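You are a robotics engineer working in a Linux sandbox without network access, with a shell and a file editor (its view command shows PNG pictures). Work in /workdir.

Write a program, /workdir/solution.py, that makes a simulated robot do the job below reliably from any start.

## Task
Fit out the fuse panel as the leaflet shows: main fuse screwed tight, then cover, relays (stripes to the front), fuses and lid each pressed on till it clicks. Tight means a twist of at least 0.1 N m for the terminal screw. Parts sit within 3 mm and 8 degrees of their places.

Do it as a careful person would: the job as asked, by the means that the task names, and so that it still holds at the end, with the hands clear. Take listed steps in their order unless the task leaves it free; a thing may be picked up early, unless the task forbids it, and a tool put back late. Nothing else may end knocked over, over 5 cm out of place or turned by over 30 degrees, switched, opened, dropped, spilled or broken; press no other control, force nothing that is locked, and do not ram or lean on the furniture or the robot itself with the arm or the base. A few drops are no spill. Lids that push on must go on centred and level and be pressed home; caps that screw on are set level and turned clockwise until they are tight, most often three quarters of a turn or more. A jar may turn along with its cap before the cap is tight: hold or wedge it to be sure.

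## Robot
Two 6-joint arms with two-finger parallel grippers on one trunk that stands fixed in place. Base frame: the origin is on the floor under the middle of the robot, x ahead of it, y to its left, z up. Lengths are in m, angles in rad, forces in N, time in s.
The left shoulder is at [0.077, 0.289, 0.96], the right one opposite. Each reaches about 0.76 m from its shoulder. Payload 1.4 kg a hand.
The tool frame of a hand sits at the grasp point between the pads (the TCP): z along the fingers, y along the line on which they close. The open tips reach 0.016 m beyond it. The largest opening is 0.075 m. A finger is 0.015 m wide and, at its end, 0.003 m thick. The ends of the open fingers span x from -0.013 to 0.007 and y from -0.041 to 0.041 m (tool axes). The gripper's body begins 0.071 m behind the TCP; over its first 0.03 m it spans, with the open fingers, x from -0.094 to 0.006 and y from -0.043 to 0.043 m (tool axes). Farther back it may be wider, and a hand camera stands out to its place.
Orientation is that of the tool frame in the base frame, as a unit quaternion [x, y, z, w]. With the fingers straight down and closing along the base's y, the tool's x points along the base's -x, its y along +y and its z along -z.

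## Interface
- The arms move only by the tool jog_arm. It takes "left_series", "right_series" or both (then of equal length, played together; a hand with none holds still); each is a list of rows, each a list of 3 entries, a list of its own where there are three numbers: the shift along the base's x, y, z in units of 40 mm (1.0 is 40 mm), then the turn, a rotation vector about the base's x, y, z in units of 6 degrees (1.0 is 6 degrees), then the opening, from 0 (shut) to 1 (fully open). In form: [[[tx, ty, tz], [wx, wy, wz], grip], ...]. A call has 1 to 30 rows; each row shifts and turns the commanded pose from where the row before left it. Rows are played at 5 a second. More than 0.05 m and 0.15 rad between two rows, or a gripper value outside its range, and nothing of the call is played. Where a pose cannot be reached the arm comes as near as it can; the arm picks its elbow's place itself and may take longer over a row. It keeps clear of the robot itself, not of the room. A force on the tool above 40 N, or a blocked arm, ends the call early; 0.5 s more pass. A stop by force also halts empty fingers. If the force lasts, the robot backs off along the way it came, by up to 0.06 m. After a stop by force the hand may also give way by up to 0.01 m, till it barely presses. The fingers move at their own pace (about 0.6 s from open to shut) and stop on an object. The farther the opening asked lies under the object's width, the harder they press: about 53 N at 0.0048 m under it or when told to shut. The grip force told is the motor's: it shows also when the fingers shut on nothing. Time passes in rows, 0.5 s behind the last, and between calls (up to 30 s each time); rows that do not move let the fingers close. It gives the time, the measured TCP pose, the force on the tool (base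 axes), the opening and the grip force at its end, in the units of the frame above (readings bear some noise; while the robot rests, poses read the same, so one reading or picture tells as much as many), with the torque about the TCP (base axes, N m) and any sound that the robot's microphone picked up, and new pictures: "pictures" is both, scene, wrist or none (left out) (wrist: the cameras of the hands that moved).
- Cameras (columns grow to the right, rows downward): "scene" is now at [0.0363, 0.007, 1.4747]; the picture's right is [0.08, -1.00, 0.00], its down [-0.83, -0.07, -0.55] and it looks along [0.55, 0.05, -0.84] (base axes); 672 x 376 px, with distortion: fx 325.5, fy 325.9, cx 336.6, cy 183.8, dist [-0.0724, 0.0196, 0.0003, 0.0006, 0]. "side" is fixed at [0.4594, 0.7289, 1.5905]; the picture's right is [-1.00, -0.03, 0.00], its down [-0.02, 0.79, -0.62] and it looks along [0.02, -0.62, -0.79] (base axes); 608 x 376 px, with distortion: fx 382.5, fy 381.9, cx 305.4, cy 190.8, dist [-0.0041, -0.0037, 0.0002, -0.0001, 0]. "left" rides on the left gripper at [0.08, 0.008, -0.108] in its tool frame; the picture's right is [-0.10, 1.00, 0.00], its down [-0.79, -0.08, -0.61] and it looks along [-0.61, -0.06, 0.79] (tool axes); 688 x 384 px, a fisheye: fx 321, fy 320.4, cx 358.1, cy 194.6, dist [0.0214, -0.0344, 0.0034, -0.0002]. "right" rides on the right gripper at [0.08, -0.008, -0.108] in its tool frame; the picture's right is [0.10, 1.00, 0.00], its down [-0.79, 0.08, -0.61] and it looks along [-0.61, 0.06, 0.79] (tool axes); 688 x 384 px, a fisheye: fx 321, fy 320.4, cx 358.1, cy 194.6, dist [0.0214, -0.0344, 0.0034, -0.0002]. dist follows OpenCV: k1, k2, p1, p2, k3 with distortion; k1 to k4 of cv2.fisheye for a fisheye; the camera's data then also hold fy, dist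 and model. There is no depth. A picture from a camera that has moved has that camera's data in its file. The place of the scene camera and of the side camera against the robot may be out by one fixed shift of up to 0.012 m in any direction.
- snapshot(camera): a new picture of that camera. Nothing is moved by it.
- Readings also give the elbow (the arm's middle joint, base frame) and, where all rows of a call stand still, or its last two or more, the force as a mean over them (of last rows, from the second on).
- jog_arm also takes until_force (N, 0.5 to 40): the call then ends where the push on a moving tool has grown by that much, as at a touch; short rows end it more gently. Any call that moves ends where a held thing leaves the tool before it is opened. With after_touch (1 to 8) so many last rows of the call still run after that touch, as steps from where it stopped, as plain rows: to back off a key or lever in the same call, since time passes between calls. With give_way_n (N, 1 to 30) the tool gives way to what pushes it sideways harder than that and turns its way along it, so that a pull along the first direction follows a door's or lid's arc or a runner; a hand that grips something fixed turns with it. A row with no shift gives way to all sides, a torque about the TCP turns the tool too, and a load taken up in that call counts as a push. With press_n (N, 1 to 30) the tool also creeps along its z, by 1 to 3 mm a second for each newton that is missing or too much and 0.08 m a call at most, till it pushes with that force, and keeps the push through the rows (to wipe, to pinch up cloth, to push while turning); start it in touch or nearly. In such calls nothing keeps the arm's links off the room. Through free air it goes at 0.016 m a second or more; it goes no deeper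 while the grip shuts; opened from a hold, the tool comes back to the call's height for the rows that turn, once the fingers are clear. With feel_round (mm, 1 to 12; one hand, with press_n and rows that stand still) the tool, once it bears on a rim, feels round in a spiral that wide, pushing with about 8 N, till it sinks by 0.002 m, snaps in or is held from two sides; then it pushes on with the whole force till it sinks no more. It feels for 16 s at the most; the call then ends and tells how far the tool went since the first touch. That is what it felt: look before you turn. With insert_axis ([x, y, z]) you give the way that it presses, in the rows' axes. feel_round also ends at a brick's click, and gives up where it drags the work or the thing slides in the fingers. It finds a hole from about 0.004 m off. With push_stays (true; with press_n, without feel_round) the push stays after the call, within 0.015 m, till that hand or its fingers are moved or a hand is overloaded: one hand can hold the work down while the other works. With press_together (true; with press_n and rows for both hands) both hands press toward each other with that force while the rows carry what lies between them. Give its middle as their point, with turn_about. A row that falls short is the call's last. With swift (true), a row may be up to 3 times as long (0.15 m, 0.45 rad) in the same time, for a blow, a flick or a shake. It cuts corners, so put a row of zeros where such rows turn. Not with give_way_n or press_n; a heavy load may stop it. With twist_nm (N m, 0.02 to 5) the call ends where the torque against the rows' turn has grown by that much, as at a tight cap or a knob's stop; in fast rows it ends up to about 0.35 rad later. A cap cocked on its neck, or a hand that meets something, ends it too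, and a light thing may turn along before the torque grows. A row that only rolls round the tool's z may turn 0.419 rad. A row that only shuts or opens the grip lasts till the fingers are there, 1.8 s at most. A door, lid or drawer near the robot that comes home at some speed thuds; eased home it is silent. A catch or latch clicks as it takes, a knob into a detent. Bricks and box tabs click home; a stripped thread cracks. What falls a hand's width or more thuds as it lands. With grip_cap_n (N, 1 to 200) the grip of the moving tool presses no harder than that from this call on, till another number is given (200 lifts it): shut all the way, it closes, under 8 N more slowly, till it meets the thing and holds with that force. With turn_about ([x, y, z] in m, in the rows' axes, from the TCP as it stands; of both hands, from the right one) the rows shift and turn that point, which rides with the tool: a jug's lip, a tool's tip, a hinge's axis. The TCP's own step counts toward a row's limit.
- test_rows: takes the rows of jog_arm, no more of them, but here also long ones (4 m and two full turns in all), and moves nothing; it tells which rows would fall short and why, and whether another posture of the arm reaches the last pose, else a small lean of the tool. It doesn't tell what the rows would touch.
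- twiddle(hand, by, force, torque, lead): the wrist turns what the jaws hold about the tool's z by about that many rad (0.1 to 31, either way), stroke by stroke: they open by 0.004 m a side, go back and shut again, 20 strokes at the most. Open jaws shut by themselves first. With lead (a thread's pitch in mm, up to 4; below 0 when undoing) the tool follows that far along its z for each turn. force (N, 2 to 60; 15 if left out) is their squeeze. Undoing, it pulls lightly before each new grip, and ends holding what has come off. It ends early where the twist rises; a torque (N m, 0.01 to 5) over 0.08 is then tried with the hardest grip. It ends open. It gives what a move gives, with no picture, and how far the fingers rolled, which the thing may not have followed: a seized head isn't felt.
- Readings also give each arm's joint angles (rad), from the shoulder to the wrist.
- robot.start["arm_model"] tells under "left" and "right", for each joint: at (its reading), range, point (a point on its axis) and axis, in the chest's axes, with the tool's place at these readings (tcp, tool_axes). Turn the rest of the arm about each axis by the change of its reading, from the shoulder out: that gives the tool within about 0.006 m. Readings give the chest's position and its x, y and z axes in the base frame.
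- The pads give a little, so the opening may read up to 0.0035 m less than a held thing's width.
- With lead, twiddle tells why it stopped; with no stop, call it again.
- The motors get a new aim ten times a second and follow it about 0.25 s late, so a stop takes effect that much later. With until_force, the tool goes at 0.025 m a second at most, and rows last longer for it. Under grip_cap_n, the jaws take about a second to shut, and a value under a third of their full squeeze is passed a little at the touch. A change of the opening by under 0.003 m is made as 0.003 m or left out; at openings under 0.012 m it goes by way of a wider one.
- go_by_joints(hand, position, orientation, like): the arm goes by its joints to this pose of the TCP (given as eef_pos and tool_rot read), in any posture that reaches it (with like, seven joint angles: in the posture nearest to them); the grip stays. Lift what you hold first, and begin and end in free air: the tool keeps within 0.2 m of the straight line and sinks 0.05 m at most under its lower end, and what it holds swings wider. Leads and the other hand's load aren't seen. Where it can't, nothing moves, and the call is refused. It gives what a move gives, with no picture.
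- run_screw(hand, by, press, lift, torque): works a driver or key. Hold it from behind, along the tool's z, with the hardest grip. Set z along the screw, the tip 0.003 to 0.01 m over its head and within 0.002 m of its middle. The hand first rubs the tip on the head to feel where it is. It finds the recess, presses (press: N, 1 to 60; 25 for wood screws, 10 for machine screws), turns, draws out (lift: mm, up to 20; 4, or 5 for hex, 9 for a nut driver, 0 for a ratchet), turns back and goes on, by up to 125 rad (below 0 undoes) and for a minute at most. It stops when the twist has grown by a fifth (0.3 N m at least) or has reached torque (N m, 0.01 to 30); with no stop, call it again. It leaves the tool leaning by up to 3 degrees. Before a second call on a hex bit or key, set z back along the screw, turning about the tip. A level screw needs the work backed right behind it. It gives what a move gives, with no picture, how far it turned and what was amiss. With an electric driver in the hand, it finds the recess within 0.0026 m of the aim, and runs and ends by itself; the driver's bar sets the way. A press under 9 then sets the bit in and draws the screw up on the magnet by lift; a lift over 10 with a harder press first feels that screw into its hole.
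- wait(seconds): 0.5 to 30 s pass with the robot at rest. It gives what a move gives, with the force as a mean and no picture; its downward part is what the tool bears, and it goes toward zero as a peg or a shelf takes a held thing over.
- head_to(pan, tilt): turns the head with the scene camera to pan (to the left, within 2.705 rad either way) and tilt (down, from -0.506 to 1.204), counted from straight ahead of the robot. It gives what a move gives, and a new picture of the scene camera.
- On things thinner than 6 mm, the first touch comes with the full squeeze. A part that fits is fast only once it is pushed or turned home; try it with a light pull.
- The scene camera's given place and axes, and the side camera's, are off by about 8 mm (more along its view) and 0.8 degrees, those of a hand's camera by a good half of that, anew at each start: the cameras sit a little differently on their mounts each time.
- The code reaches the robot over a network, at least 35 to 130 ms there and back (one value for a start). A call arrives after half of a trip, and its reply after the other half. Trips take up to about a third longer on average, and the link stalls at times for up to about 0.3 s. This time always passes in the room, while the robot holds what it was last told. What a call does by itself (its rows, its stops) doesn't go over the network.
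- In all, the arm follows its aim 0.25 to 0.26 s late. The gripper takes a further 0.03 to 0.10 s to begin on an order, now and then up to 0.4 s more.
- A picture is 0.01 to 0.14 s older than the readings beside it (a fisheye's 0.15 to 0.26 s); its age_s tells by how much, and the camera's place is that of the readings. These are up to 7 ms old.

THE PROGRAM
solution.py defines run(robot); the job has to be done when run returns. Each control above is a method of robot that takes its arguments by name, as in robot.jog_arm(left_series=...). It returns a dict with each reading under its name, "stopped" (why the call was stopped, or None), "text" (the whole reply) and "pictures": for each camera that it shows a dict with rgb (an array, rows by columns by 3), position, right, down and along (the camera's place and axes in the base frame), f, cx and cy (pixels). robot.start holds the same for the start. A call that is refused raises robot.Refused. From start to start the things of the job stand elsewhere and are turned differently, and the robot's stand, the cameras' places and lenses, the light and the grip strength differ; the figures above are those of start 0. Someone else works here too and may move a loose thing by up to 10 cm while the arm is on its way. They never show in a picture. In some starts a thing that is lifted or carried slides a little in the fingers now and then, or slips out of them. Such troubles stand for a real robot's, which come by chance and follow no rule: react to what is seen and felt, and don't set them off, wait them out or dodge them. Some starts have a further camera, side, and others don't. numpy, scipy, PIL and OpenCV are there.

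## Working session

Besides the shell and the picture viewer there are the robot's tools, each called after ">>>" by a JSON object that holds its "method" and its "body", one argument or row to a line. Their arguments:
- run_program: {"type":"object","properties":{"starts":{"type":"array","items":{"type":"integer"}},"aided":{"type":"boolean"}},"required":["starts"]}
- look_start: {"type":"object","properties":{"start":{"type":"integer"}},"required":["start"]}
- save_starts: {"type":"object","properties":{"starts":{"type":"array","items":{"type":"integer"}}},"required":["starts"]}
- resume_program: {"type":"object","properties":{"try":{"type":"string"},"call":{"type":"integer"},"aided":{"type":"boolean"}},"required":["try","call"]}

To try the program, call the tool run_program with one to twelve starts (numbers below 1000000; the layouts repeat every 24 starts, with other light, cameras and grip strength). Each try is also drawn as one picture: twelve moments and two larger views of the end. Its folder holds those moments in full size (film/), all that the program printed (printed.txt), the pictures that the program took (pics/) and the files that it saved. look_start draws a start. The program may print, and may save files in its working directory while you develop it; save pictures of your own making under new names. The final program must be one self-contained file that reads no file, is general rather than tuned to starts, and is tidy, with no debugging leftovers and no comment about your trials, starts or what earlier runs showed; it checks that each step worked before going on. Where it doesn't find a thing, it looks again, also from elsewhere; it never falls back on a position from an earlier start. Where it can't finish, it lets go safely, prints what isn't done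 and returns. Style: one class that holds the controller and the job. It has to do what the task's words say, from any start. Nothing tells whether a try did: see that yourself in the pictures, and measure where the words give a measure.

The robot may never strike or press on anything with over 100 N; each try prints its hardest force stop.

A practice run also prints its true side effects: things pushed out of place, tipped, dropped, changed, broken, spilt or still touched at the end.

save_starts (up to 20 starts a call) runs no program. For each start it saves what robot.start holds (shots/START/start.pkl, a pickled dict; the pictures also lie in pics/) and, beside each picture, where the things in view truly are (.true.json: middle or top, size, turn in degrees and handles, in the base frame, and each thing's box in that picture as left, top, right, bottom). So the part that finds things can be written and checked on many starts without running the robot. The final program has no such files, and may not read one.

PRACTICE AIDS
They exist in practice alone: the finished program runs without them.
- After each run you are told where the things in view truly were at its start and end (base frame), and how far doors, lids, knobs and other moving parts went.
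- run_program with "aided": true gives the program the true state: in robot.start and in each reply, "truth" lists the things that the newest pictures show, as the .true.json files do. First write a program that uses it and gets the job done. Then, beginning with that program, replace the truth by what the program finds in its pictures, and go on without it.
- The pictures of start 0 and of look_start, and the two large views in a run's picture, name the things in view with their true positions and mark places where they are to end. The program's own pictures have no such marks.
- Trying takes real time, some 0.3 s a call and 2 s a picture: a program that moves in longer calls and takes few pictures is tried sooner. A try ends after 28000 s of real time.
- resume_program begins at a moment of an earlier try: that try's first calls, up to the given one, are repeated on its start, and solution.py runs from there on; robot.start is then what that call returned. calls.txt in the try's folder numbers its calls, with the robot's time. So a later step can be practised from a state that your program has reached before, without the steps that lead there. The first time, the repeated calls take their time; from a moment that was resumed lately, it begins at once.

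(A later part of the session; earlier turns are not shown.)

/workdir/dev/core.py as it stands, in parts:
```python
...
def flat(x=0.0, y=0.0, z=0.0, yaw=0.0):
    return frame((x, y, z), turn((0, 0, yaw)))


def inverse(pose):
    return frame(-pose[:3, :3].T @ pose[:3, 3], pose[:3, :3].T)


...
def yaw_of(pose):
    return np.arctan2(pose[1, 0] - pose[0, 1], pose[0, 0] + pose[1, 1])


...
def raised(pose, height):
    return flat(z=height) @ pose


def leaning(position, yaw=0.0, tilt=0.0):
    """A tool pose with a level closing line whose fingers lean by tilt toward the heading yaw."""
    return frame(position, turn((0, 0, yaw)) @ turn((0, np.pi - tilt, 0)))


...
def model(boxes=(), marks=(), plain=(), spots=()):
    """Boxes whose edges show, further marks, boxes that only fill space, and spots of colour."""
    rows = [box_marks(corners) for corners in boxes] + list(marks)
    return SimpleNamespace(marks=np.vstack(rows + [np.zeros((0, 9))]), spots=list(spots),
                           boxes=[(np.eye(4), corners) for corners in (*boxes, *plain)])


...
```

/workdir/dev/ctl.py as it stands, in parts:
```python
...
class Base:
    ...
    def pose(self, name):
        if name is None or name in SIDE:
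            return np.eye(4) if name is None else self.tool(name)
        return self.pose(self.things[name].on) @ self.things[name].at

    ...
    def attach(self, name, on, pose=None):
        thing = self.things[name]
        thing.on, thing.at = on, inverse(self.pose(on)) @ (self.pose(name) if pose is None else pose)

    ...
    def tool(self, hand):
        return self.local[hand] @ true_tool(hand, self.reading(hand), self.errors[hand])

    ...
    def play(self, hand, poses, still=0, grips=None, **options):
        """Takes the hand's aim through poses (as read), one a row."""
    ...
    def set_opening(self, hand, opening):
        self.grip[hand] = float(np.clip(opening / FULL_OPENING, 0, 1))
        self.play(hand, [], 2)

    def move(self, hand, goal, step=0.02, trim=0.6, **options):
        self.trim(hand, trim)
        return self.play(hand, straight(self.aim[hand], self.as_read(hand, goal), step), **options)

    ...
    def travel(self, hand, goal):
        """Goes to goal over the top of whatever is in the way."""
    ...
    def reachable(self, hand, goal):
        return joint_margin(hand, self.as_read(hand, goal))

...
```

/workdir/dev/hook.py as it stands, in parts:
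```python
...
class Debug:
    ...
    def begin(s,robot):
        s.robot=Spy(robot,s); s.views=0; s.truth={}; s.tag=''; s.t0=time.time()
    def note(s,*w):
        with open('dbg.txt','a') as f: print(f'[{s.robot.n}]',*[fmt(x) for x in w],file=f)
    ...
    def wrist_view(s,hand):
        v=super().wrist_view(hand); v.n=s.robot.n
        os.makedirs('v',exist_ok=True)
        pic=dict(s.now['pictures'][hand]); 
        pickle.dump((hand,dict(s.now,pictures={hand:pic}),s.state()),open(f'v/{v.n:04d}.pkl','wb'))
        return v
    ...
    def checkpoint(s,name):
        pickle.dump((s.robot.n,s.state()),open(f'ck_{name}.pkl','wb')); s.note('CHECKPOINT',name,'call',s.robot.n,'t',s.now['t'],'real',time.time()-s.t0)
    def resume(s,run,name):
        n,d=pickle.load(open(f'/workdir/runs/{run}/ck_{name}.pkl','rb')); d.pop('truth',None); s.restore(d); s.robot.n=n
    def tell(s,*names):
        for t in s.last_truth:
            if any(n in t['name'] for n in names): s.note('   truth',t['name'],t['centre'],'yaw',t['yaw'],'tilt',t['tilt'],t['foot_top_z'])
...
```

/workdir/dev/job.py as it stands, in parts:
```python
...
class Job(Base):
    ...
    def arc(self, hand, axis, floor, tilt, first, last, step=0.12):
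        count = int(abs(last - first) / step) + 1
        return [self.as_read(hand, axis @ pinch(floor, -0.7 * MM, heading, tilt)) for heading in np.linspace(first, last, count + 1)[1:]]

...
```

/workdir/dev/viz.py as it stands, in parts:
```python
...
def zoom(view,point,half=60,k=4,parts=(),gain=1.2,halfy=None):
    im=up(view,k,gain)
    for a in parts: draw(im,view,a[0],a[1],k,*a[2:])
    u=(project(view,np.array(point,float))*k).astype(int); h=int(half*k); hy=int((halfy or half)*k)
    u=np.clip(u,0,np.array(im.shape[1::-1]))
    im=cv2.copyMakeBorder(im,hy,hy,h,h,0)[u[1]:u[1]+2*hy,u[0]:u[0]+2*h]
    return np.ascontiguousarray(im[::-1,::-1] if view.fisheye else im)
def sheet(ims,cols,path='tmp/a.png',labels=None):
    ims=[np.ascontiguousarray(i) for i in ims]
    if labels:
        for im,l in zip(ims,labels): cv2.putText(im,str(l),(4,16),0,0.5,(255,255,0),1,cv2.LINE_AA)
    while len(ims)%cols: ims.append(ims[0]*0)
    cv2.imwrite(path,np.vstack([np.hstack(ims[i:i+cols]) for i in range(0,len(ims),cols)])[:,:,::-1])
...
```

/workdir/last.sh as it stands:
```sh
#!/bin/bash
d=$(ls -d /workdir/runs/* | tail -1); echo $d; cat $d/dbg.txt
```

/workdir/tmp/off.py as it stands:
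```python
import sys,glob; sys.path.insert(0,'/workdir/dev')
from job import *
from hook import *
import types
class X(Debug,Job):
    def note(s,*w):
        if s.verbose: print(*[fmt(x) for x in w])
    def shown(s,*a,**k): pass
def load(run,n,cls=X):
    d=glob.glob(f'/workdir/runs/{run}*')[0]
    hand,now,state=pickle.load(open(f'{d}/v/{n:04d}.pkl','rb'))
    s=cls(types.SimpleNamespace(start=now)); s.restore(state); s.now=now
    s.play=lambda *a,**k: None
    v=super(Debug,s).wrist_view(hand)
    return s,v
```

View /workdir/tmp/a.png

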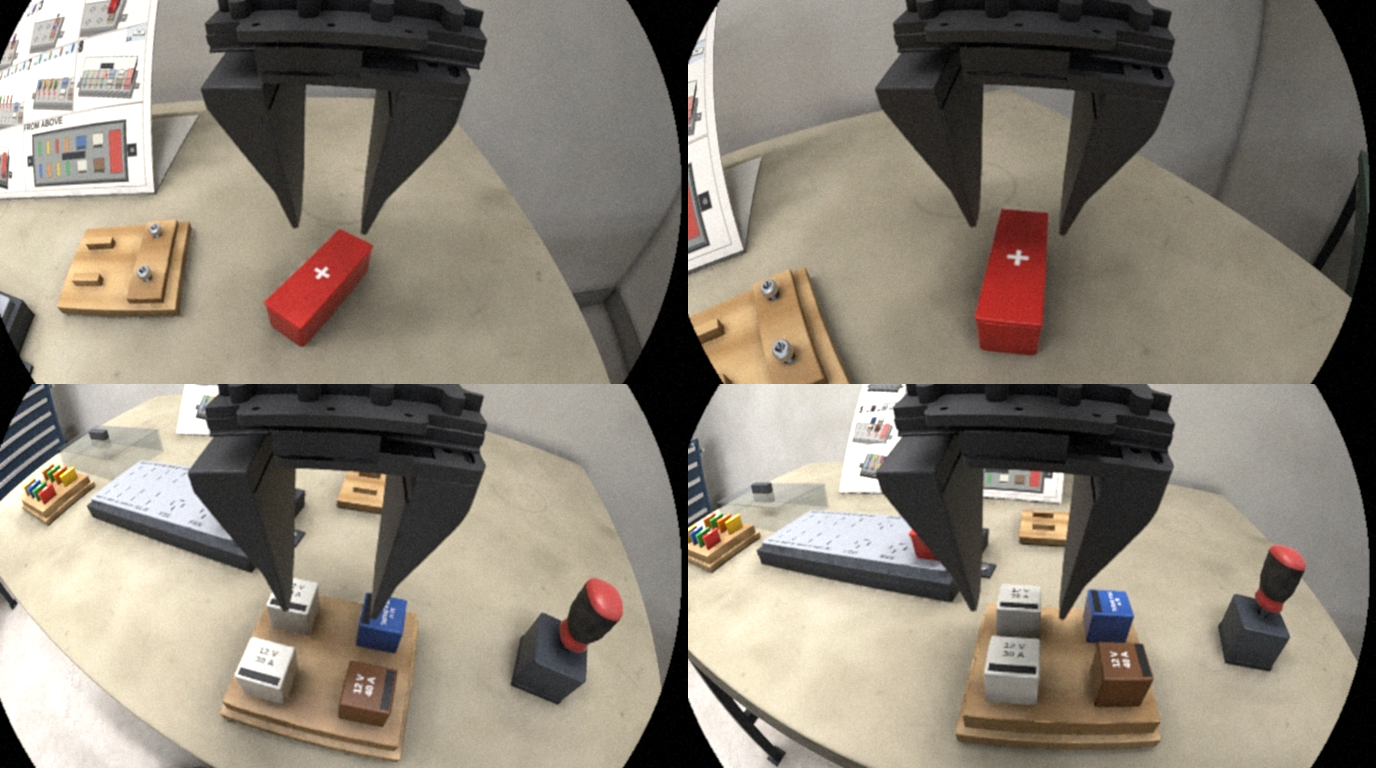

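```bash
cd /workdir; cat > solution.py <<'E'
import sys; sys.path.insert(0,'/workdir/dev')
from job import *
from hook import *
class X(Debug,Job): pass
def run(robot):
    s=X(robot); s.begin(robot); s.resume('014_start16','screw_down')
    try:
        h='right'; P=s.pose('panel'); name='screw 0'; p=s.plan_
        for n,t in s.things.items():
            if t.on is None and n!='panel': t.at=raised(t.at,-0.002)
        axis=P@flat(0.0254,-0.113,0.0153); tilt=p.tilt
        s.play(h,s.arc(h,axis,0.003,tilt,0,-50*DEG),1)
        s.attach(name,'panel',raised(axis,0.006)); s.set_opening(h,0.018); s.move(h,raised(s.tool(h),0.03)); s.set_opening(h,0.075)
        D=s.pose('screwdriver')[:3,3]
        for off,heading,tilt in (((0,0,0.135),-15,30),((0.02,0.03,0.125),45,40),((0.02,-0.02,0.125),-60,40),((0.0,0,0.125),-15,55),((0.0,0,0.14),-15,5)):
            G=leaning(D+off,heading*DEG,tilt*DEG); s.note(s.reachable(h,G))
            s.travel(h,G); s.wrist_view(h); s.tell('driver')
        s.checkpoint('driver_seen')
    except Exception: s.note(traceback.format_exc()); raise
E
```

```text
(no output)
```

>>> {"method": "resume_program", "body": {
  "try": "014_start16",
  "call": 87,
  "aided": true
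}}

```text
start 16: the program ran to its end; ended at 154 s after 14 calls; force stops 0; side effects: none; picture: runs/019_start16/film.png
truly, at the start (base frame, m): main fuse middle [0.581, -0.187, 0.763], turned -81.0 degrees; green fuse middle [0.44, 0.332, 0.771], turned -91.0 degrees; yellow fuse middle [0.393, 0.369, 0.771], turned -91.0 degrees; red fuse middle [0.391, 0.261, 0.771], turned -91.0 degrees; orange fuse middle [0.439, 0.296, 0.771], turned -91.0 degrees; blue fuse middle [0.392, 0.333, 0.771], turned -91.0 degrees; orange fuse middle [0.441, 0.368, 0.771], turned -91.0 degrees; yellow fuse middle [0.439, 0.26, 0.771], turned -91.0 degrees; green fuse middle [0.391, 0.297, 0.771], turned -91.0 degrees; blue relay middle [0.372, -0.259, 0.773], turned -172.0 degrees; white relay middle [0.312, -0.206, 0.773], turned -82.0 degrees; white relay middle [0.363, -0.199, 0.773], turned -82.0 degrees; brown relay middle [0.32, -0.266, 0.773], turned 8.0 degrees; terminal screw middle [0.611, -0.241, 0.76], turned -81.0 degrees; terminal cover middle [0.571, -0.374, 0.755], turned 52.0 degrees; fuse panel lid middle [0.555, 0.327, 0.772], turned -95.0 degrees
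truly, at the end (base frame, m): main fuse middle [0.465, -0.103, 0.787], turned -90.0 degrees; green fuse middle [0.44, 0.332, 0.771], turned -91.0 degrees; yellow fuse middle [0.393, 0.369, 0.771], turned -91.0 degrees; red fuse middle [0.391, 0.261, 0.771], turned -91.0 degrees; orange fuse middle [0.439, 0.296, 0.771], turned -91.0 degrees; blue fuse middle [0.392, 0.333, 0.771], turned -91.0 degrees; orange fuse middle [0.441, 0.368, 0.771], turned -91.0 degrees; yellow fuse middle [0.439, 0.26, 0.771], turned -91.0 degrees; green fuse middle [0.391, 0.297, 0.771], turned -91.0 degrees; blue relay middle [0.372, -0.259, 0.773], turned -172.0 degrees; white relay middle [0.312, -0.206, 0.773], turned -82.0 degrees; white relay middle [0.363, -0.199, 0.773], turned -82.0 degrees; brown relay middle [0.32, -0.266, 0.773], turned 8.0 degrees; terminal screw middle [0.568, -0.248, 0.76], turned -81.0 degrees; terminal screw middle [0.49, -0.103, 0.787], turned -133.0 degrees; terminal cover middle [0.571, -0.374, 0.755], turned 52.0 degrees
```

```bash
cd /workdir; ./last.sh | grep -v travel; cd tmp; cat > t26.py <<'E'
from off import *
import os
ims=[]
for f in sorted(os.listdir(glob.glob('../runs/019*')[0]+'/v')):
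    s,v=load('019',int(f[:4])); ims.append(zoom(v,s.pose('screwdriver')[:3,3]+(0,0,.06),75,2,halfy=135,gain=1.6))
sheet(ims,5,'a.png')
E
python t26.py
```

```text
/workdir/runs/019_start16
[91] 0.93
[93] 0.86
[95] 0.95
[97]    truth stubby screwdriver [0.399, -0.404, 0.794] yaw -105.00 tilt 84 [0.745, 0.843]
[97] 0.44
[99] 0.39
[101] CHECKPOINT driver_seen call 101 t 154.10 real 47.97
```

View /workdir/tmp/a.png

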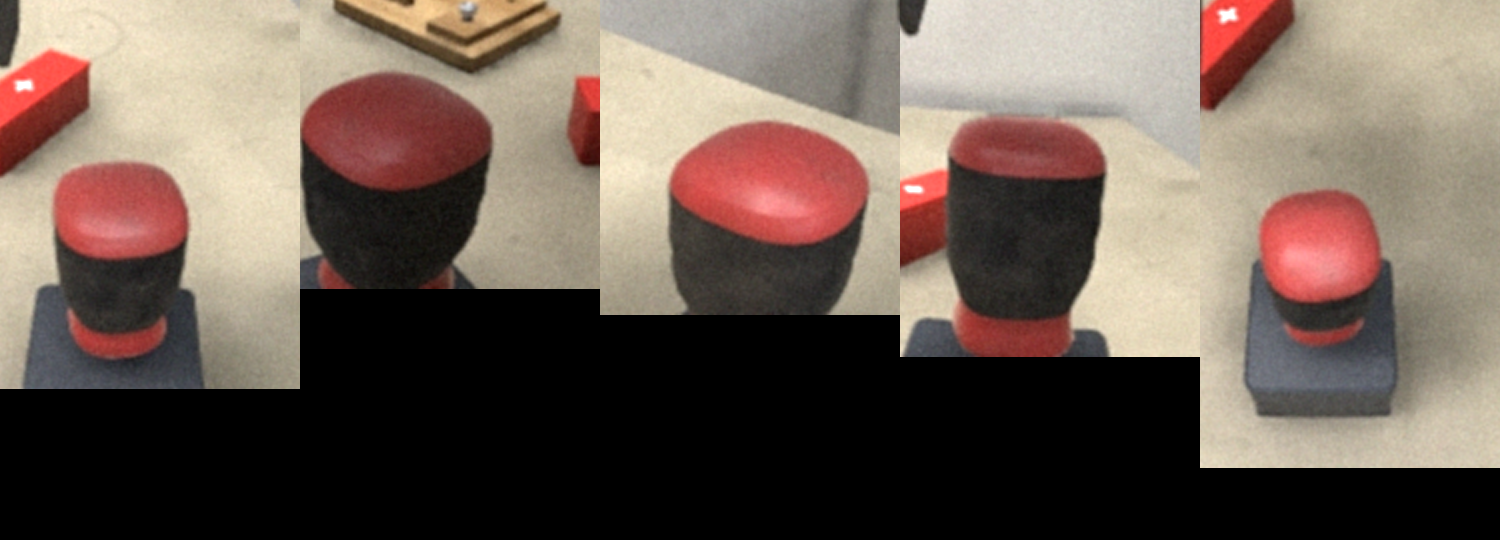

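```bash
cd /workdir/tmp; cat > t27.py <<'E'
from off import *
import os, measure
V=[]
for f in sorted(os.listdir(glob.glob('../runs/019*')[0]+'/v')):
    s,v=load('019',int(f[:4])); V.append(v)
P=s.pose('panel'); print(P[:3,3],yaw_of(P)/DEG, s.pose('screwdriver')[:3,3])
W=P@inverse(flat(0.465,0.010,0.770))
D=W@flat(0.399,-0.404,0.74,-15*DEG)
for run,n in(('017',100),('017',103)):
    s2,v=load(run,n); V.append(v)
ims=[]
for v in (V[0],V[3],V[4],V[5],V[6]):
    part=model([box(46,46,(0,44)),box(33,33,(44,103))])
    ims.append(zoom(v,D[:3,3]+(0,0,.055),60,2.5,[(part,D@flat(0,0.003))],halfy=100,gain=1.6))
sheet(ims,5,'a.png')
E
python t27.py
```

```text
[0.44 0.02 0.77] 0.0 [ 0.38 -0.40  0.74]
```

View /workdir/tmp/a.png

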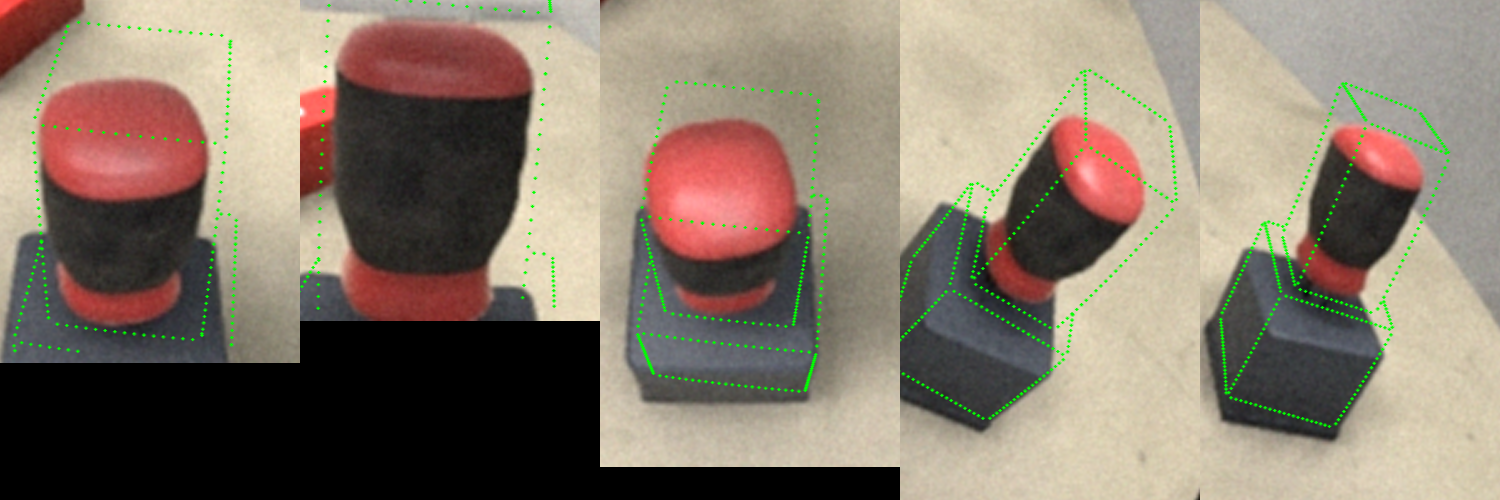

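```bash
cd /workdir; ls; wc -l dev/*.py; cat solution.py; cat dev/core.py
```

```text
dev
last.sh
pics
runs
shots
solution.py
start0
tmp
   52 dev/arm.py
  486 dev/core.py
  273 dev/ctl.py
   42 dev/est.py
   55 dev/hook.py
    5 dev/io_.py
  120 dev/job.py
   70 dev/kin.py
   57 dev/measure.py
   80 dev/models.py
   33 dev/viz.py
 1273 total
import sys; sys.path.insert(0,'/workdir/dev')
from job import *
from hook import *
class X(Debug,Job): pass
def run(robot):
    s=X(robot); s.begin(robot); s.resume('014_start16','screw_down')
    try:
        h='right'; P=s.pose('panel'); name='screw 0'; p=s.plan_
        for n,t in s.things.items():
            if t.on is None and n!='panel': t.at=raised(t.at,-0.002)
        axis=P@flat(0.0254,-0.113,0.0153); tilt=p.tilt
        s.play(h,s.arc(h,axis,0.003,tilt,0,-50*DEG),1)
        s.attach(name,'panel',raised(axis,0.006)); s.set_opening(h,0.018); s.move(h,raised(s.tool(h),0.03)); s.set_opening(h,0.075)
        D=s.pose('screwdriver')[:3,3]
        for off,heading,tilt in (((0,0,0.135),-15,30),((0.02,0.03,0.125),45,40),((0.02,-0.02,0.125),-60,40),((0.0,0,0.125),-15,55),((0.0,0,0.14),-15,5)):
            G=leaning(D+off,heading*DEG,tilt*DEG); s.note(s.reachable(h,G))
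            s.travel(h,G); s.wrist_view(h); s.tell('driver')
        s.checkpoint('driver_seen')
    except Exception: s.note(traceback.format_exc()); raise
from types import SimpleNamespace

import cv2
import numpy as np
from scipy.spatial import ConvexHull
from scipy.spatial.transform import Rotation

MM = 1e-3
DEG = np.pi / 180
TABLE = 0.740
SIDE = {"right": 1, "left": -1}


# ---------------------------------------------------------------- rigid motions
def turn(vector):
    return cv2.Rodrigues(np.asarray(vector, float))[0]


def frame(position=(0, 0, 0), rotation=None):
    pose = np.eye(4)
    pose[:3, 3] = position
    if rotation is not None:
        pose[:3, :3] = rotation
    return pose


def flat(x=0.0, y=0.0, z=0.0, yaw=0.0):
    return frame((x, y, z), turn((0, 0, yaw)))


def inverse(pose):
    return frame(-pose[:3, :3].T @ pose[:3, 3], pose[:3, :3].T)


def carry(pose, points):
    return np.asarray(points, float) @ pose[:3, :3].T + pose[:3, 3]


def yaw_of(pose):
    return np.arctan2(pose[1, 0] - pose[0, 1], pose[0, 0] + pose[1, 1])


def wrap(angle, period=2 * np.pi):
    return (angle + period / 2) % period - period / 2


def nudged(pose, step):
    """The pose shifted by step[:3] and turned about its own origin by step[3:], in base axes."""
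    return frame(pose[:3, 3] + step[:3], turn(step[3:]) @ pose[:3, :3])


def gap(start, end):
    """The step that nudges start into end."""
    rotation = Rotation.from_matrix(end[:3, :3] @ start[:3, :3].T).as_rotvec()
    return np.r_[end[:3, 3] - start[:3, 3], rotation]


def lever(origin, point):
    """Turns a nudge about origin into the same motion as a nudge about point."""
    matrix = np.eye(6)
    matrix[:3, 3:] = np.cross(np.eye(3), point - origin).T
    return matrix


def spread(shift, angle, axes=np.eye(3)):
    """The covariance of a nudge, from its sizes in mm and degrees along the given axes."""
    both = np.kron(np.eye(2), axes)
    return both @ np.diag(np.r_[np.ones(3) * shift * MM, np.ones(3) * angle * DEG] ** 2) @ both.T


def raised(pose, height):
    return flat(z=height) @ pose


def leaning(position, yaw=0.0, tilt=0.0):
    """A tool pose with a level closing line whose fingers lean by tilt toward the heading yaw."""
    return frame(position, turn((0, 0, yaw)) @ turn((0, np.pi - tilt, 0)))


# ---------------------------------------------------------------- the arm
UPPER_ARM, FOREARM, FOREARM_BEND, WRIST = 0.264, 0.25224, 0.2402, 0.0739
SHOULDER_OUT, TCP_IN_WRIST = 0.02, np.array([0.0442, 0.0, 0.1664])
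JOINT_LOW = np.array([-2.5, -1.5, 0.42, -1.45, 0.1, -2.0])
JOINT_HIGH = np.array([2.9, 2.0, 3.0, 1.45, 3.04, 2.0])


def arm_base(hand):
    return np.array([0.06, -0.3 * SIDE[hand], 0.96])


def arm_chain(hand, q):
    """The tool pose, and a point and the axis of each of the six joints."""
    side = SIDE[hand]
    swing = turn((0, 0, side * q[0]))
    pitches = np.array([q[1], q[1] + q[2] - FOREARM_BEND, q[1] + q[2] + q[3]])
    links = np.c_[np.sin(pitches), np.zeros(3), np.cos(pitches)] * [[UPPER_ARM], [FOREARM], [WRIST]]
    points = np.cumsum(np.vstack([(0, 0, 0), (SHOULDER_OUT, 0, 0), links, (0, 0, 0)]), axis=0)
    points = points @ swing.T + arm_base(hand)
    wrist = swing @ turn((0, pitches[2], 0))
    tool = wrist @ turn((side * (q[4] - np.pi / 2), 0, 0)) @ turn((0, 0, side * q[5]))
    axes = np.array([(0, 0, side), *[swing[:, 1]] * 3, side * wrist[:, 0], side * tool[:, 2]])
    return frame(points[5] + tool @ TCP_IN_WRIST, tool), points, axes


def arm_joints(hand, pose):
    """The joint angles for a tool pose. Beyond the arm's reach the elbow's angle falls under its limit."""
    side = SIDE[hand]
    wrist = pose[:3, 3] - pose[:3, :3] @ TCP_IN_WRIST - arm_base(hand)
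    swing = np.arctan2(wrist[1], wrist[0])
    tool = turn((0, 0, -swing)) @ pose[:3, :3]
    pitch = np.arctan2(tool[0, 2], tool[2, 2]) % (2 * np.pi)
    out = np.hypot(wrist[0], wrist[1]) - SHOULDER_OUT - WRIST * np.sin(pitch)
    up = wrist[2] - WRIST * np.cos(pitch)
    cosine = (out ** 2 + up ** 2 - UPPER_ARM ** 2 - FOREARM ** 2) / (2 * UPPER_ARM * FOREARM)
    bend = np.arccos(np.clip(cosine, -1, 1)) - max(cosine - 1, 0)
    shoulder = np.arctan2(out, up) - np.arctan2(FOREARM * np.sin(bend), UPPER_ARM + FOREARM * np.cos(bend))
    elbow = bend + FOREARM_BEND
    return np.array([side * swing, shoulder, elbow, pitch - shoulder - elbow,
                     np.pi / 2 - side * np.arcsin(np.clip(tool[1, 2], -1, 1)),
                     side * np.arctan2(tool[1, 0], tool[1, 1])])


def joint_margin(hand, pose):
    """How far, in rad, the joint that is nearest to its limit is from it."""
    q = arm_joints(hand, pose)
    return min((q - JOINT_LOW).min(), (JOINT_HIGH - q).min())


def gravity_torques(pose, points, axes):
    centres = np.array([(points[1] + points[2]) / 2, (points[2] + points[3]) / 2, (points[3] + points[4]) / 2,
                        points[4], points[5] + 0.07 * pose[:3, 2]])
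    masses = np.triu(np.tile([1.4, 1.0, 0.45, 0.4, 0.7], (6, 1)), -1)
    levers = masses @ centres - masses.sum(1)[:, None] * points
    return 9.81 * (levers[:, 0] * axes[:, 1] - levers[:, 1] * axes[:, 0])


# What may be amiss between an arm's readings and its true pose: the shift and turn of its foot,
# the zero of each joint, and the sag of each joint per N m.
ARM_DOUBT = np.r_[[15 * MM] * 3, 0.3 * DEG, 0.3 * DEG, 1.0 * DEG,
                  np.array([1.0, 1.0, 1.0, 2.5, 2.0, 1.5]) * DEG, 1e-6, 0.001, 0.002, 0.008, 0.02, 1e-6]
ARM_GUESS = np.r_[np.zeros(12), 0, 0.0005, 0.0005, 0.008, 0.02, 0]


def true_tool(hand, read, errors):
    q = arm_joints(hand, read)
    pose, points, axes = arm_chain(hand, q)
    bent = arm_chain(hand, q + errors[6:12] + errors[12:18] * gravity_torques(pose, points, axes))[0]
    foot = frame(arm_base(hand))
    return nudged(foot, errors[:6]) @ inverse(foot) @ bent @ inverse(pose) @ read


# ---------------------------------------------------------------- cameras
def make_view(picture):
    axes = np.array([picture["right"], picture["down"], picture["along"]], float).T
    left, _, right = np.linalg.svd(axes)
    return SimpleNamespace(rgb=picture["rgb"].astype(np.float32), pose=frame(picture["position"], left @ right),
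                           focal=np.array([picture["f"], picture["fy"]]), dist=np.array(picture["dist"], float),
                           centre=np.array([picture["cx"], picture["cy"]]), fisheye=picture["model"] == "fisheye",
                           blockers=[])


def project(view, points):
    local = (points - view.pose[:3, 3]) @ view.pose[:3, :3]
    k = view.dist
    radius = np.hypot(local[..., 0], local[..., 1]) + 1e-12
    if view.fisheye:
        angle = np.minimum(np.arctan2(radius, local[..., 2]), 1.5)
        square = angle ** 2
        scale = angle * (1 + square * (k[0] + square * (k[1] + square * (k[2] + square * k[3])))) / radius
    else:
        tangent = np.minimum(radius / np.maximum(local[..., 2], 1e-6), 2.0)
        square = tangent ** 2
        scale = tangent * (1 + square * (k[0] + square * (k[1] + square * k[4]))) / radius
    return local[..., :2] * scale[..., None] * view.focal + view.centre


def in_picture(view, pixels, border=4):
    size = np.array(view.rgb.shape[1::-1])
    inside = np.all((pixels > border) & (pixels < size - 1 - border), axis=-1)
    if view.fisheye:
        inside &= np.linalg.norm((pixels - view.centre) / view.focal, axis=-1) < 0.98
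    return inside


def sample(image, pixels):
    pixels = pixels.astype(np.float32)
    return cv2.remap(image, pixels[..., 0], pixels[..., 1], cv2.INTER_LINEAR, borderMode=cv2.BORDER_REPLICATE)


# ---------------------------------------------------------------- models made of boxes
def box(x, y, z):
    """Corner to corner, from ranges in mm; a single number is a width about zero."""
    return np.array([(-v / 2, v / 2) if np.isscalar(v) else v for v in (x, y, z)], float).T * MM


def solid(pose, corners):
    """A box as the planes [normal, offset] that bound it."""
    normals = np.vstack([-pose[:3, :3].T, pose[:3, :3].T])
    return np.c_[normals, np.r_[-corners[0], corners[1]] + normals @ pose[:3, 3]]


def hidden(eye, points, solids, slack=0.6 * MM):
    """Which points lie behind one of the convex solids, seen from eye."""
    rays = points - eye
    end = 1 - slack / np.linalg.norm(rays, axis=1)
    covered = np.zeros(len(points), bool)
    for planes in solids:
        speed = rays @ planes[:, :3].T
        when = (planes[:, 3] - planes[:, :3] @ eye) / np.where(np.abs(speed) < 1e-12, 1e-12, speed)
        enter = np.where(speed < 0, when, 0).max(1)
        leave = np.where(speed >= 0, when, np.inf).min(1)
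        covered |= (enter < leave) & (enter < end)
    return covered


def line_marks(start, end, inward=(0, 0, 0), step=2 * MM, trim=0.8 * MM):
    """Rows of [point, tangent, direction to the darker side or zeros] along an edge."""
    length = np.linalg.norm(end - start)
    tangent = (end - start) / length
    count = int(np.clip((length - 2 * trim) / step, 1, 24))
    along = trim + (np.arange(count) + 0.5) / count * (length - 2 * trim)
    return np.c_[start + along[:, None] * tangent, np.tile(np.r_[tangent, inward], (count, 1))]


def box_marks(corners, foot=True):
    marks = []
    for axis in range(3):
        for first in (0, 1):
            for second in (0, 1):
                start = corners[0].copy()
                start[(axis + 1) % 3] = corners[first, (axis + 1) % 3]
                start[(axis + 2) % 3] = corners[second, (axis + 2) % 3]
                end = start.copy()
                end[axis] = corners[1, axis]
                if foot or end[2] > corners[0, 2]:
                    marks.append(line_marks(start, end))
    return np.vstack(marks)


def patch_marks(corners, dark=1):
    """The rim of a level rectangle that is darker (or, with -1, lighter) than what is round it."""
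    (x0, y0, _), (x1, y1, z) = corners
    rim = np.array([(x0, y0, z), (x1, y0, z), (x1, y1, z), (x0, y1, z)])
    inward = dark * np.array([(0, 1, 0), (-1, 0, 0), (0, -1, 0), (1, 0, 0)])
    return np.vstack([line_marks(rim[i], rim[(i + 1) % 4], inward[i], trim=0.5 * MM) for i in range(4)])


def ring_marks(x, y, z, radius, dark=1, count=12):
    angles = np.arange(count) * 2 * np.pi / count
    out = np.c_[np.cos(angles), np.sin(angles), np.zeros(count)]
    return np.c_[(np.array([x, y, z]) + radius * out) * MM, np.cross((0, 0, 1), out), -dark * out]


def painted(colour, corners, counts=(4, 2, 2), weight=1.0, inset=1.2 * MM):
    """Spots (colour, point, weight) spread through a box."""
    inset = np.minimum(inset, (corners[1] - corners[0]) / 2)
    lines = [np.linspace(high, low, n) for low, high, n in zip(corners[0] + inset, corners[1] - inset, counts)]
    points = np.stack(np.meshgrid(*lines), axis=-1).reshape(-1, 3)
    return [(colour, point, weight / len(points)) for point in points]


def model(boxes=(), marks=(), plain=(), spots=()):
    """Boxes whose edges show, further marks, boxes that only fill space, and spots of colour."""
    rows = [box_marks(corners) for corners in boxes] + list(marks)
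    return SimpleNamespace(marks=np.vstack(rows + [np.zeros((0, 9))]), spots=list(spots),
                           boxes=[(np.eye(4), corners) for corners in (*boxes, *plain)])


def joined(*placed):
    """One model from (pose, model) pairs."""
    marks = [np.c_[carry(pose, part.marks[:, :3]), part.marks[:, 3:6] @ pose[:3, :3].T,
                   part.marks[:, 6:] @ pose[:3, :3].T] for pose, part in placed]
    boxes = [(pose @ inner, corners) for pose, part in placed for inner, corners in part.boxes]
    spots = [(colour, carry(pose, point), weight) for pose, part in placed for colour, point, weight in part.spots]
    return SimpleNamespace(marks=np.vstack(marks), boxes=boxes, spots=spots)


def solids_of(part, pose, shrink=0.0):
    return [solid(pose @ inner, corners + [[shrink], [-shrink]]) for inner, corners in part.boxes]


def visible_marks(view, part, pose, blockers=()):
    points = carry(pose, part.marks[:, :3])
    shown = in_picture(view, project(view, points))
    solids = solids_of(part, pose, 0.1 * MM) + list(view.blockers) + list(blockers)
    shown[shown] = ~hidden(view.pose[:3, 3], points[shown], solids)
    return part.marks[shown]


def edge_profiles(view, marks, pose, reach):
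    """Across each mark: its pixel, its normal in the picture, and how much like an edge each half pixel is."""
    points = carry(pose, marks[:, :3])
    pixels = project(view, points)
    along = project(view, points + 1e-4 * marks[:, 3:6] @ pose[:3, :3].T) - pixels
    along /= np.linalg.norm(along, axis=1)[:, None] + 1e-12
    normals = along[:, ::-1] * [1, -1]
    darker = np.sign(((project(view, points + 1e-4 * marks[:, 6:] @ pose[:3, :3].T) - pixels) * normals).sum(1))
    offsets = np.arange(-2 * reach - 2, 2 * reach + 3) / 2
    line = pixels[:, None] + offsets[:, None] * normals[:, None]
    colours = sum(sample(view.rgb, line + shift * along[:, None]) for shift in (-1.2, 0, 1.2)) / 3
    change = (colours[:, 4:] - colours[:, :-4]) / (0.5 * (colours[:, 4:] + colours[:, :-4]).mean(2)[..., None] + 25)
    strength = np.where(darker[:, None] == 0, np.sqrt((change ** 2).mean(2)),
                        np.maximum(-darker[:, None] * change.mean(2), 0))
    return pixels, normals, offsets[2:-2], strength


def pixel_slopes(view, marks, pose, normals):
    """How each mark moves along its normal with each of the six components of a nudge."""
    points = carry(pose, marks[:, :3])
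    pixels = project(view, points)
    slopes = np.stack([((project(view, points + 1e-5 * axis) - pixels) * normals).sum(1) / 1e-5
                       for axis in np.eye(3)], axis=1)
    return np.c_[slopes, np.cross(points - pose[:3, 3], slopes)]


def fit_edges(view, part, prior, doubt, blockers=(), start=None, reaches=(5, 4, 3, 2, 2)):
    """The pose near prior (doubt: its 6 x 6 covariance) at which the model's edges lie on the picture's."""
    pose = prior if start is None else start
    stiffness = np.linalg.inv(doubt)
    result = SimpleNamespace(pose=pose, match=0.0, count=0, information=np.zeros((6, 6)))
    for reach in reaches:
        marks = visible_marks(view, part, pose, blockers)
        if len(marks) < 6:
            return result
        _, normals, offsets, strength = edge_profiles(view, marks, pose, reach)
        peaks = (strength[:, 1:-1] >= strength[:, :-2]) & (strength[:, 1:-1] > strength[:, 2:])
        liking = peaks * np.sqrt(strength[:, 1:-1]) * np.exp(-0.5 * (offsets[1:-1] / (0.8 * reach)) ** 2)
        best, rows = liking.argmax(1) + 1, np.arange(len(marks))
        before, top, after = (strength[rows, best + k] for k in (-1, 0, 1))
        found = offsets[best] + 0.25 * (before - after) / np.minimum(before - 2 * top + after, -1e-9)
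        trust = peaks.any(1) * np.clip((top - 0.03) / 0.12, 0, 1)
        slopes = pixel_slopes(view, marks, pose, normals)
        step, off_prior = np.zeros(6), gap(pose, prior)
        for width in (reach, reach / 2, reach / 4, reach / 4):
            weights = trust / (1 + ((found - slopes @ step) / width) ** 2) ** 2
            information = slopes.T @ (slopes * weights[:, None])
            step = np.linalg.solve(information + stiffness, slopes.T @ (weights * found) + stiffness @ off_prior)
        pose = nudged(pose, step)
        agree = (trust > 0.15) & (np.abs(found - slopes @ step) < 0.8)
        result = SimpleNamespace(pose=pose, match=agree.mean(), count=int(agree.sum()), information=information)
    return result


# ---------------------------------------------------------------- finding things by colour
# Hue and its width in degrees, then the ranges of saturation and brightness, all against the table's colour.
COLOURS = {
    "red": (31, 13, 0.35, 9, 0.15, 9), "orange": (57, 11, 0.45, 9, 0.2, 9), "yellow": (80, 12, 0.25, 9, 0.2, 9),
    "green": (148, 35, 0.2, 9, 0.1, 9), "blue": (-102, 20, 0.25, 9, 0.15, 9), "purple": (-52, 28, 0.18, 9, 0.15, 9),
    "brown": (42, 20, 0.09, 0.7, 0.1, 0.85), "wood": (59, 22, 0.08, 0.42, 0.45, 9),
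    "white": (-105, 60, 0.035, 0.22, 0.9, 9), "grey": (-105, 35, 0.07, 0.28, 0.75, 9),
    "slate": (-105, 45, 0.05, 0.3, 0.12, 0.72), "dark": (0, 1e4, -1, 0.45, 0.01, 0.66),
    "tint": (-120, 80, 0.008, 0.075, 0.6, 1.15), "table": (0, 1e4, -1, 0.04, 0.75, 1.35),
}


def table_colour(view):
    grid = np.stack(np.meshgrid(np.arange(0.3, 0.9, 0.01), np.arange(-0.55, 0.55, 0.01), TABLE), axis=-1)[:, :, 0]
    pixels = project(view, grid)
    colours = sample(view.rgb, pixels)[in_picture(view, pixels)] + 1
    green, blue = colours[:, 1] / colours[:, 0], colours[:, 2] / colours[:, 0]
    beige = (colours[:, 0] > 70) & (green > 0.83) & (green < 1.06) & (blue / green > 0.72) & (blue / green < 0.93)
    return np.median(colours[beige], axis=0) if beige.sum() > 20 else np.array([165.0, 152.0, 127.0])


def likeness(view, colour, rgb=None):
    """How well, from 0 to 1, each pixel of the picture (or each of the given colours) has the named colour."""
    ratio = ((view.rgb if rgb is None else rgb) + 2) / table_colour(view).astype(np.float32)
    red, green, blue = np.moveaxis(ratio, -1, 0) / ratio.sum(-1)
    across, up = 1.5 * (red - green), 0.866 * (red + green - 2 * blue)
    hue, width, low, high, dim, bright = COLOURS[colour]
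    strength, light = np.hypot(across, up), ratio.max(-1)
    inside = np.minimum.reduce([(strength - low) / (0.4 * abs(low)), (high - strength) / (0.4 * high),
                                (light - dim) / (0.3 * dim), (bright - light) / (0.3 * bright)])
    return np.clip(inside + 0.5, 0, 1) * np.exp(-(wrap(np.arctan2(up, across) / DEG - hue, 360) / width) ** 4)


def search(view, part, around, span, yaws, cell):
    """The level pose within span of around at which the part's spots meet their colours best, and how well."""
    radius = int(max(np.hypot(*point[:2]) for _, point, _ in part.spots) / cell) + 1
    steps = (np.ones(2) * span / cell).astype(int)
    xs, ys = (around[k, 3] + cell * np.arange(-n - radius, n + radius + 1) for k, n in enumerate(steps))
    spots = [(colour, round(point[2] + around[2, 3], 3), point, weight) for colour, point, weight in part.spots]
    images = {colour: likeness(view, colour).astype(np.float32) for colour in {spot[0] for spot in spots}}
    maps = {}
    for height in {spot[1] for spot in spots}:
        grid = np.stack(np.meshgrid(xs, ys, height, indexing="ij"), axis=-1)[:, :, 0]
        pixels = project(view, grid)
        seen = in_picture(view, pixels) & (sample(view.shade, pixels) < 0.5)
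        for colour in {spot[0] for spot in spots if spot[1] == height}:
            maps[colour, height] = np.where(seen, sample(images[colour], pixels), np.float32(0.3))
    best, pose = -1.0, around
    for yaw in yaws:
        score, rotation = np.zeros(2 * steps + 1, np.float32), turn((0, 0, yaw))
        for colour, height, point, weight in spots:
            i, j = radius + np.round(rotation[:2] @ point / cell).astype(int)
            score += np.float32(weight) * maps[colour, height][i:i + score.shape[0], j:j + score.shape[1]]
        score = cv2.GaussianBlur(score, (0, 0), 0.8)
        if score.max() > best:
            i, j = np.unravel_index(score.argmax(), score.shape)
            best, pose = score.max(), flat(xs[radius + i], ys[radius + j], around[2, 3], yaw)
    return pose, best / sum(spot[3] for spot in spots)


# ---------------------------------------------------------------- the hand
FULL_OPENING = 75 * MM
FINGER_PROFILE = [(16, -6, 2.7), (-11, -33, 7.4), (-45, -67, 21.5), (-60, -82, 25.0)]  # z, far x, thickness


def finger_corners(opening, side, levels):
    return np.array([(x, side * (opening / MM / 2 + y), z) for z, far, thick in levels
                     for x in (6, far) for y in (0, thick)]) * MM


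def finger_model(opening):
    """The outline of the fingers as the hand's camera sees it."""
    marks = []
    for side in (1, -1):
        tip, knee, shoulder, inner, heel, back = (
            np.array([x, side * (opening / MM / 2 + y), z]) * MM for x, y, z in
            ((6, 2.64, 16), (6, 7.35, -10.95), (6, 21.5, -45), (6, 0, 16), (-6, 0, 16), (-46, 1.75, -30)))
        marks += [line_marks(tip, knee, (0, -side, 0), 1.5 * MM, 1.5 * MM),
                  line_marks(knee, shoulder, (0, -side, 0), trim=1.5 * MM),
                  line_marks(heel, back, (0, side, 0), trim=2 * MM),
                  line_marks(inner, heel, (0, side, 0), 1.5 * MM, 1.5 * MM),
                  line_marks(inner, tip, (0, 0, -1), 0.6 * MM, 0.5 * MM)]
    return model(marks=marks)


def hand_hulls(opening):
    """The corners of the convex pieces that make up the fingers and the gripper's body."""
    fingers = [finger_corners(opening, side, FINGER_PROFILE[k:k + 2]) for side in (1, -1) for k in range(3)]
    return fingers + [np.array([(x, y, z) for x in (-94, 10) for y in (-62, 62) for z in (-101, -57)]) * MM]


def hull_solid(points, grown=0.0):
    planes = np.unique(ConvexHull(points).equations.round(6), axis=0)
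    return np.c_[planes[:, :3], grown - planes[:, 3]]


def hand_points(opening):
    """Points all over the fingers, the gripper, the wrist and the camera, and the room that each of them wants."""
    points = []
    for z in (17.3, 15, 12, 9, 6, 2, -3, -11, -22, -34, -45, -60):
        far, thick = (np.interp(-z, [-row[0] for row in FINGER_PROFILE], [row[k] for row in FINGER_PROFILE]) for k in (1, 2))
        points += [(x, side * (opening / MM / 2 + y), z) for side in (1, -1) for x in np.linspace(far, 6, 6)
                   for y in (0, thick)]
    points += [(x, y, z) for x in np.linspace(-94, 10, 5) for y in np.linspace(-62, 62, 6) for z in (-60, -100)]
    points += [(-44 + 46 * np.cos(a), 46 * np.sin(a), z) for a in np.arange(8) * np.pi / 4 for z in (-135, -170, -205)]
    points += [(x, y, z) for x in (72, 86, 100) for y in (-22, 0, 22) for z in (-102, -116, -130)]
    points += [(x, 0, -120) for x in (20, 35, 50, 65)]
    points = np.array(points) * MM
    return points, np.clip((-points[:, 2] - 10 * MM) * 0.08, 0, 7 * MM)


def box_points(part):
    return np.array([carry(inner, point) for inner, corners in part.boxes
                     for _, point, _ in painted(None, corners, np.ceil((corners[1] - corners[0]) / 0.02).astype(int) + 1, inset=0)])


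def distances(points, boxes):
    """How far each point is from the table and the nearest of the (pose, corners) boxes; below zero inside."""
    poses, corners = (np.array(column) for column in zip(*boxes))
    local = np.einsum("bpi,bij->bpj", points - poses[:, None, :3, 3], poses[:, :3, :3])
    outside = np.maximum(corners[:, None, 0] - local, local - corners[:, None, 1])
    away = np.linalg.norm(np.maximum(outside, 0), axis=2) + np.minimum(outside.max(2), 0)
    return np.minimum(away.min(0), points[:, 2] - TABLE)


def straight(start, end, step=0.03, angle=0.12):
    change = gap(start, end)
    count = int(max(np.linalg.norm(change[:3]) / step, np.linalg.norm(change[3:]) / angle)) + 1
    return [nudged(start, change * k / count) for k in range(1, count + 1)]


def within_limits(hand, pose):
    return np.clip(arm_joints(hand, pose), JOINT_LOW + 0.03, JOINT_HIGH - 0.03)


def swept(hand, start, end):
    """The poses, a row apart, on the way along which all joints turn evenly."""
    first, last = within_limits(hand, start), within_limits(hand, end)
    for count in range(1, 200):
        poses = [arm_chain(hand, first + (last - first) * k / count)[0] for k in range(count + 1)]
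        steps = np.array([gap(a, b) for a, b in zip(poses, poses[1:])])
        if np.linalg.norm(steps[:, :3], axis=1).max() < 0.036 and np.linalg.norm(steps[:, 3:], axis=1).max() < 0.125:
            return poses[1:]
```

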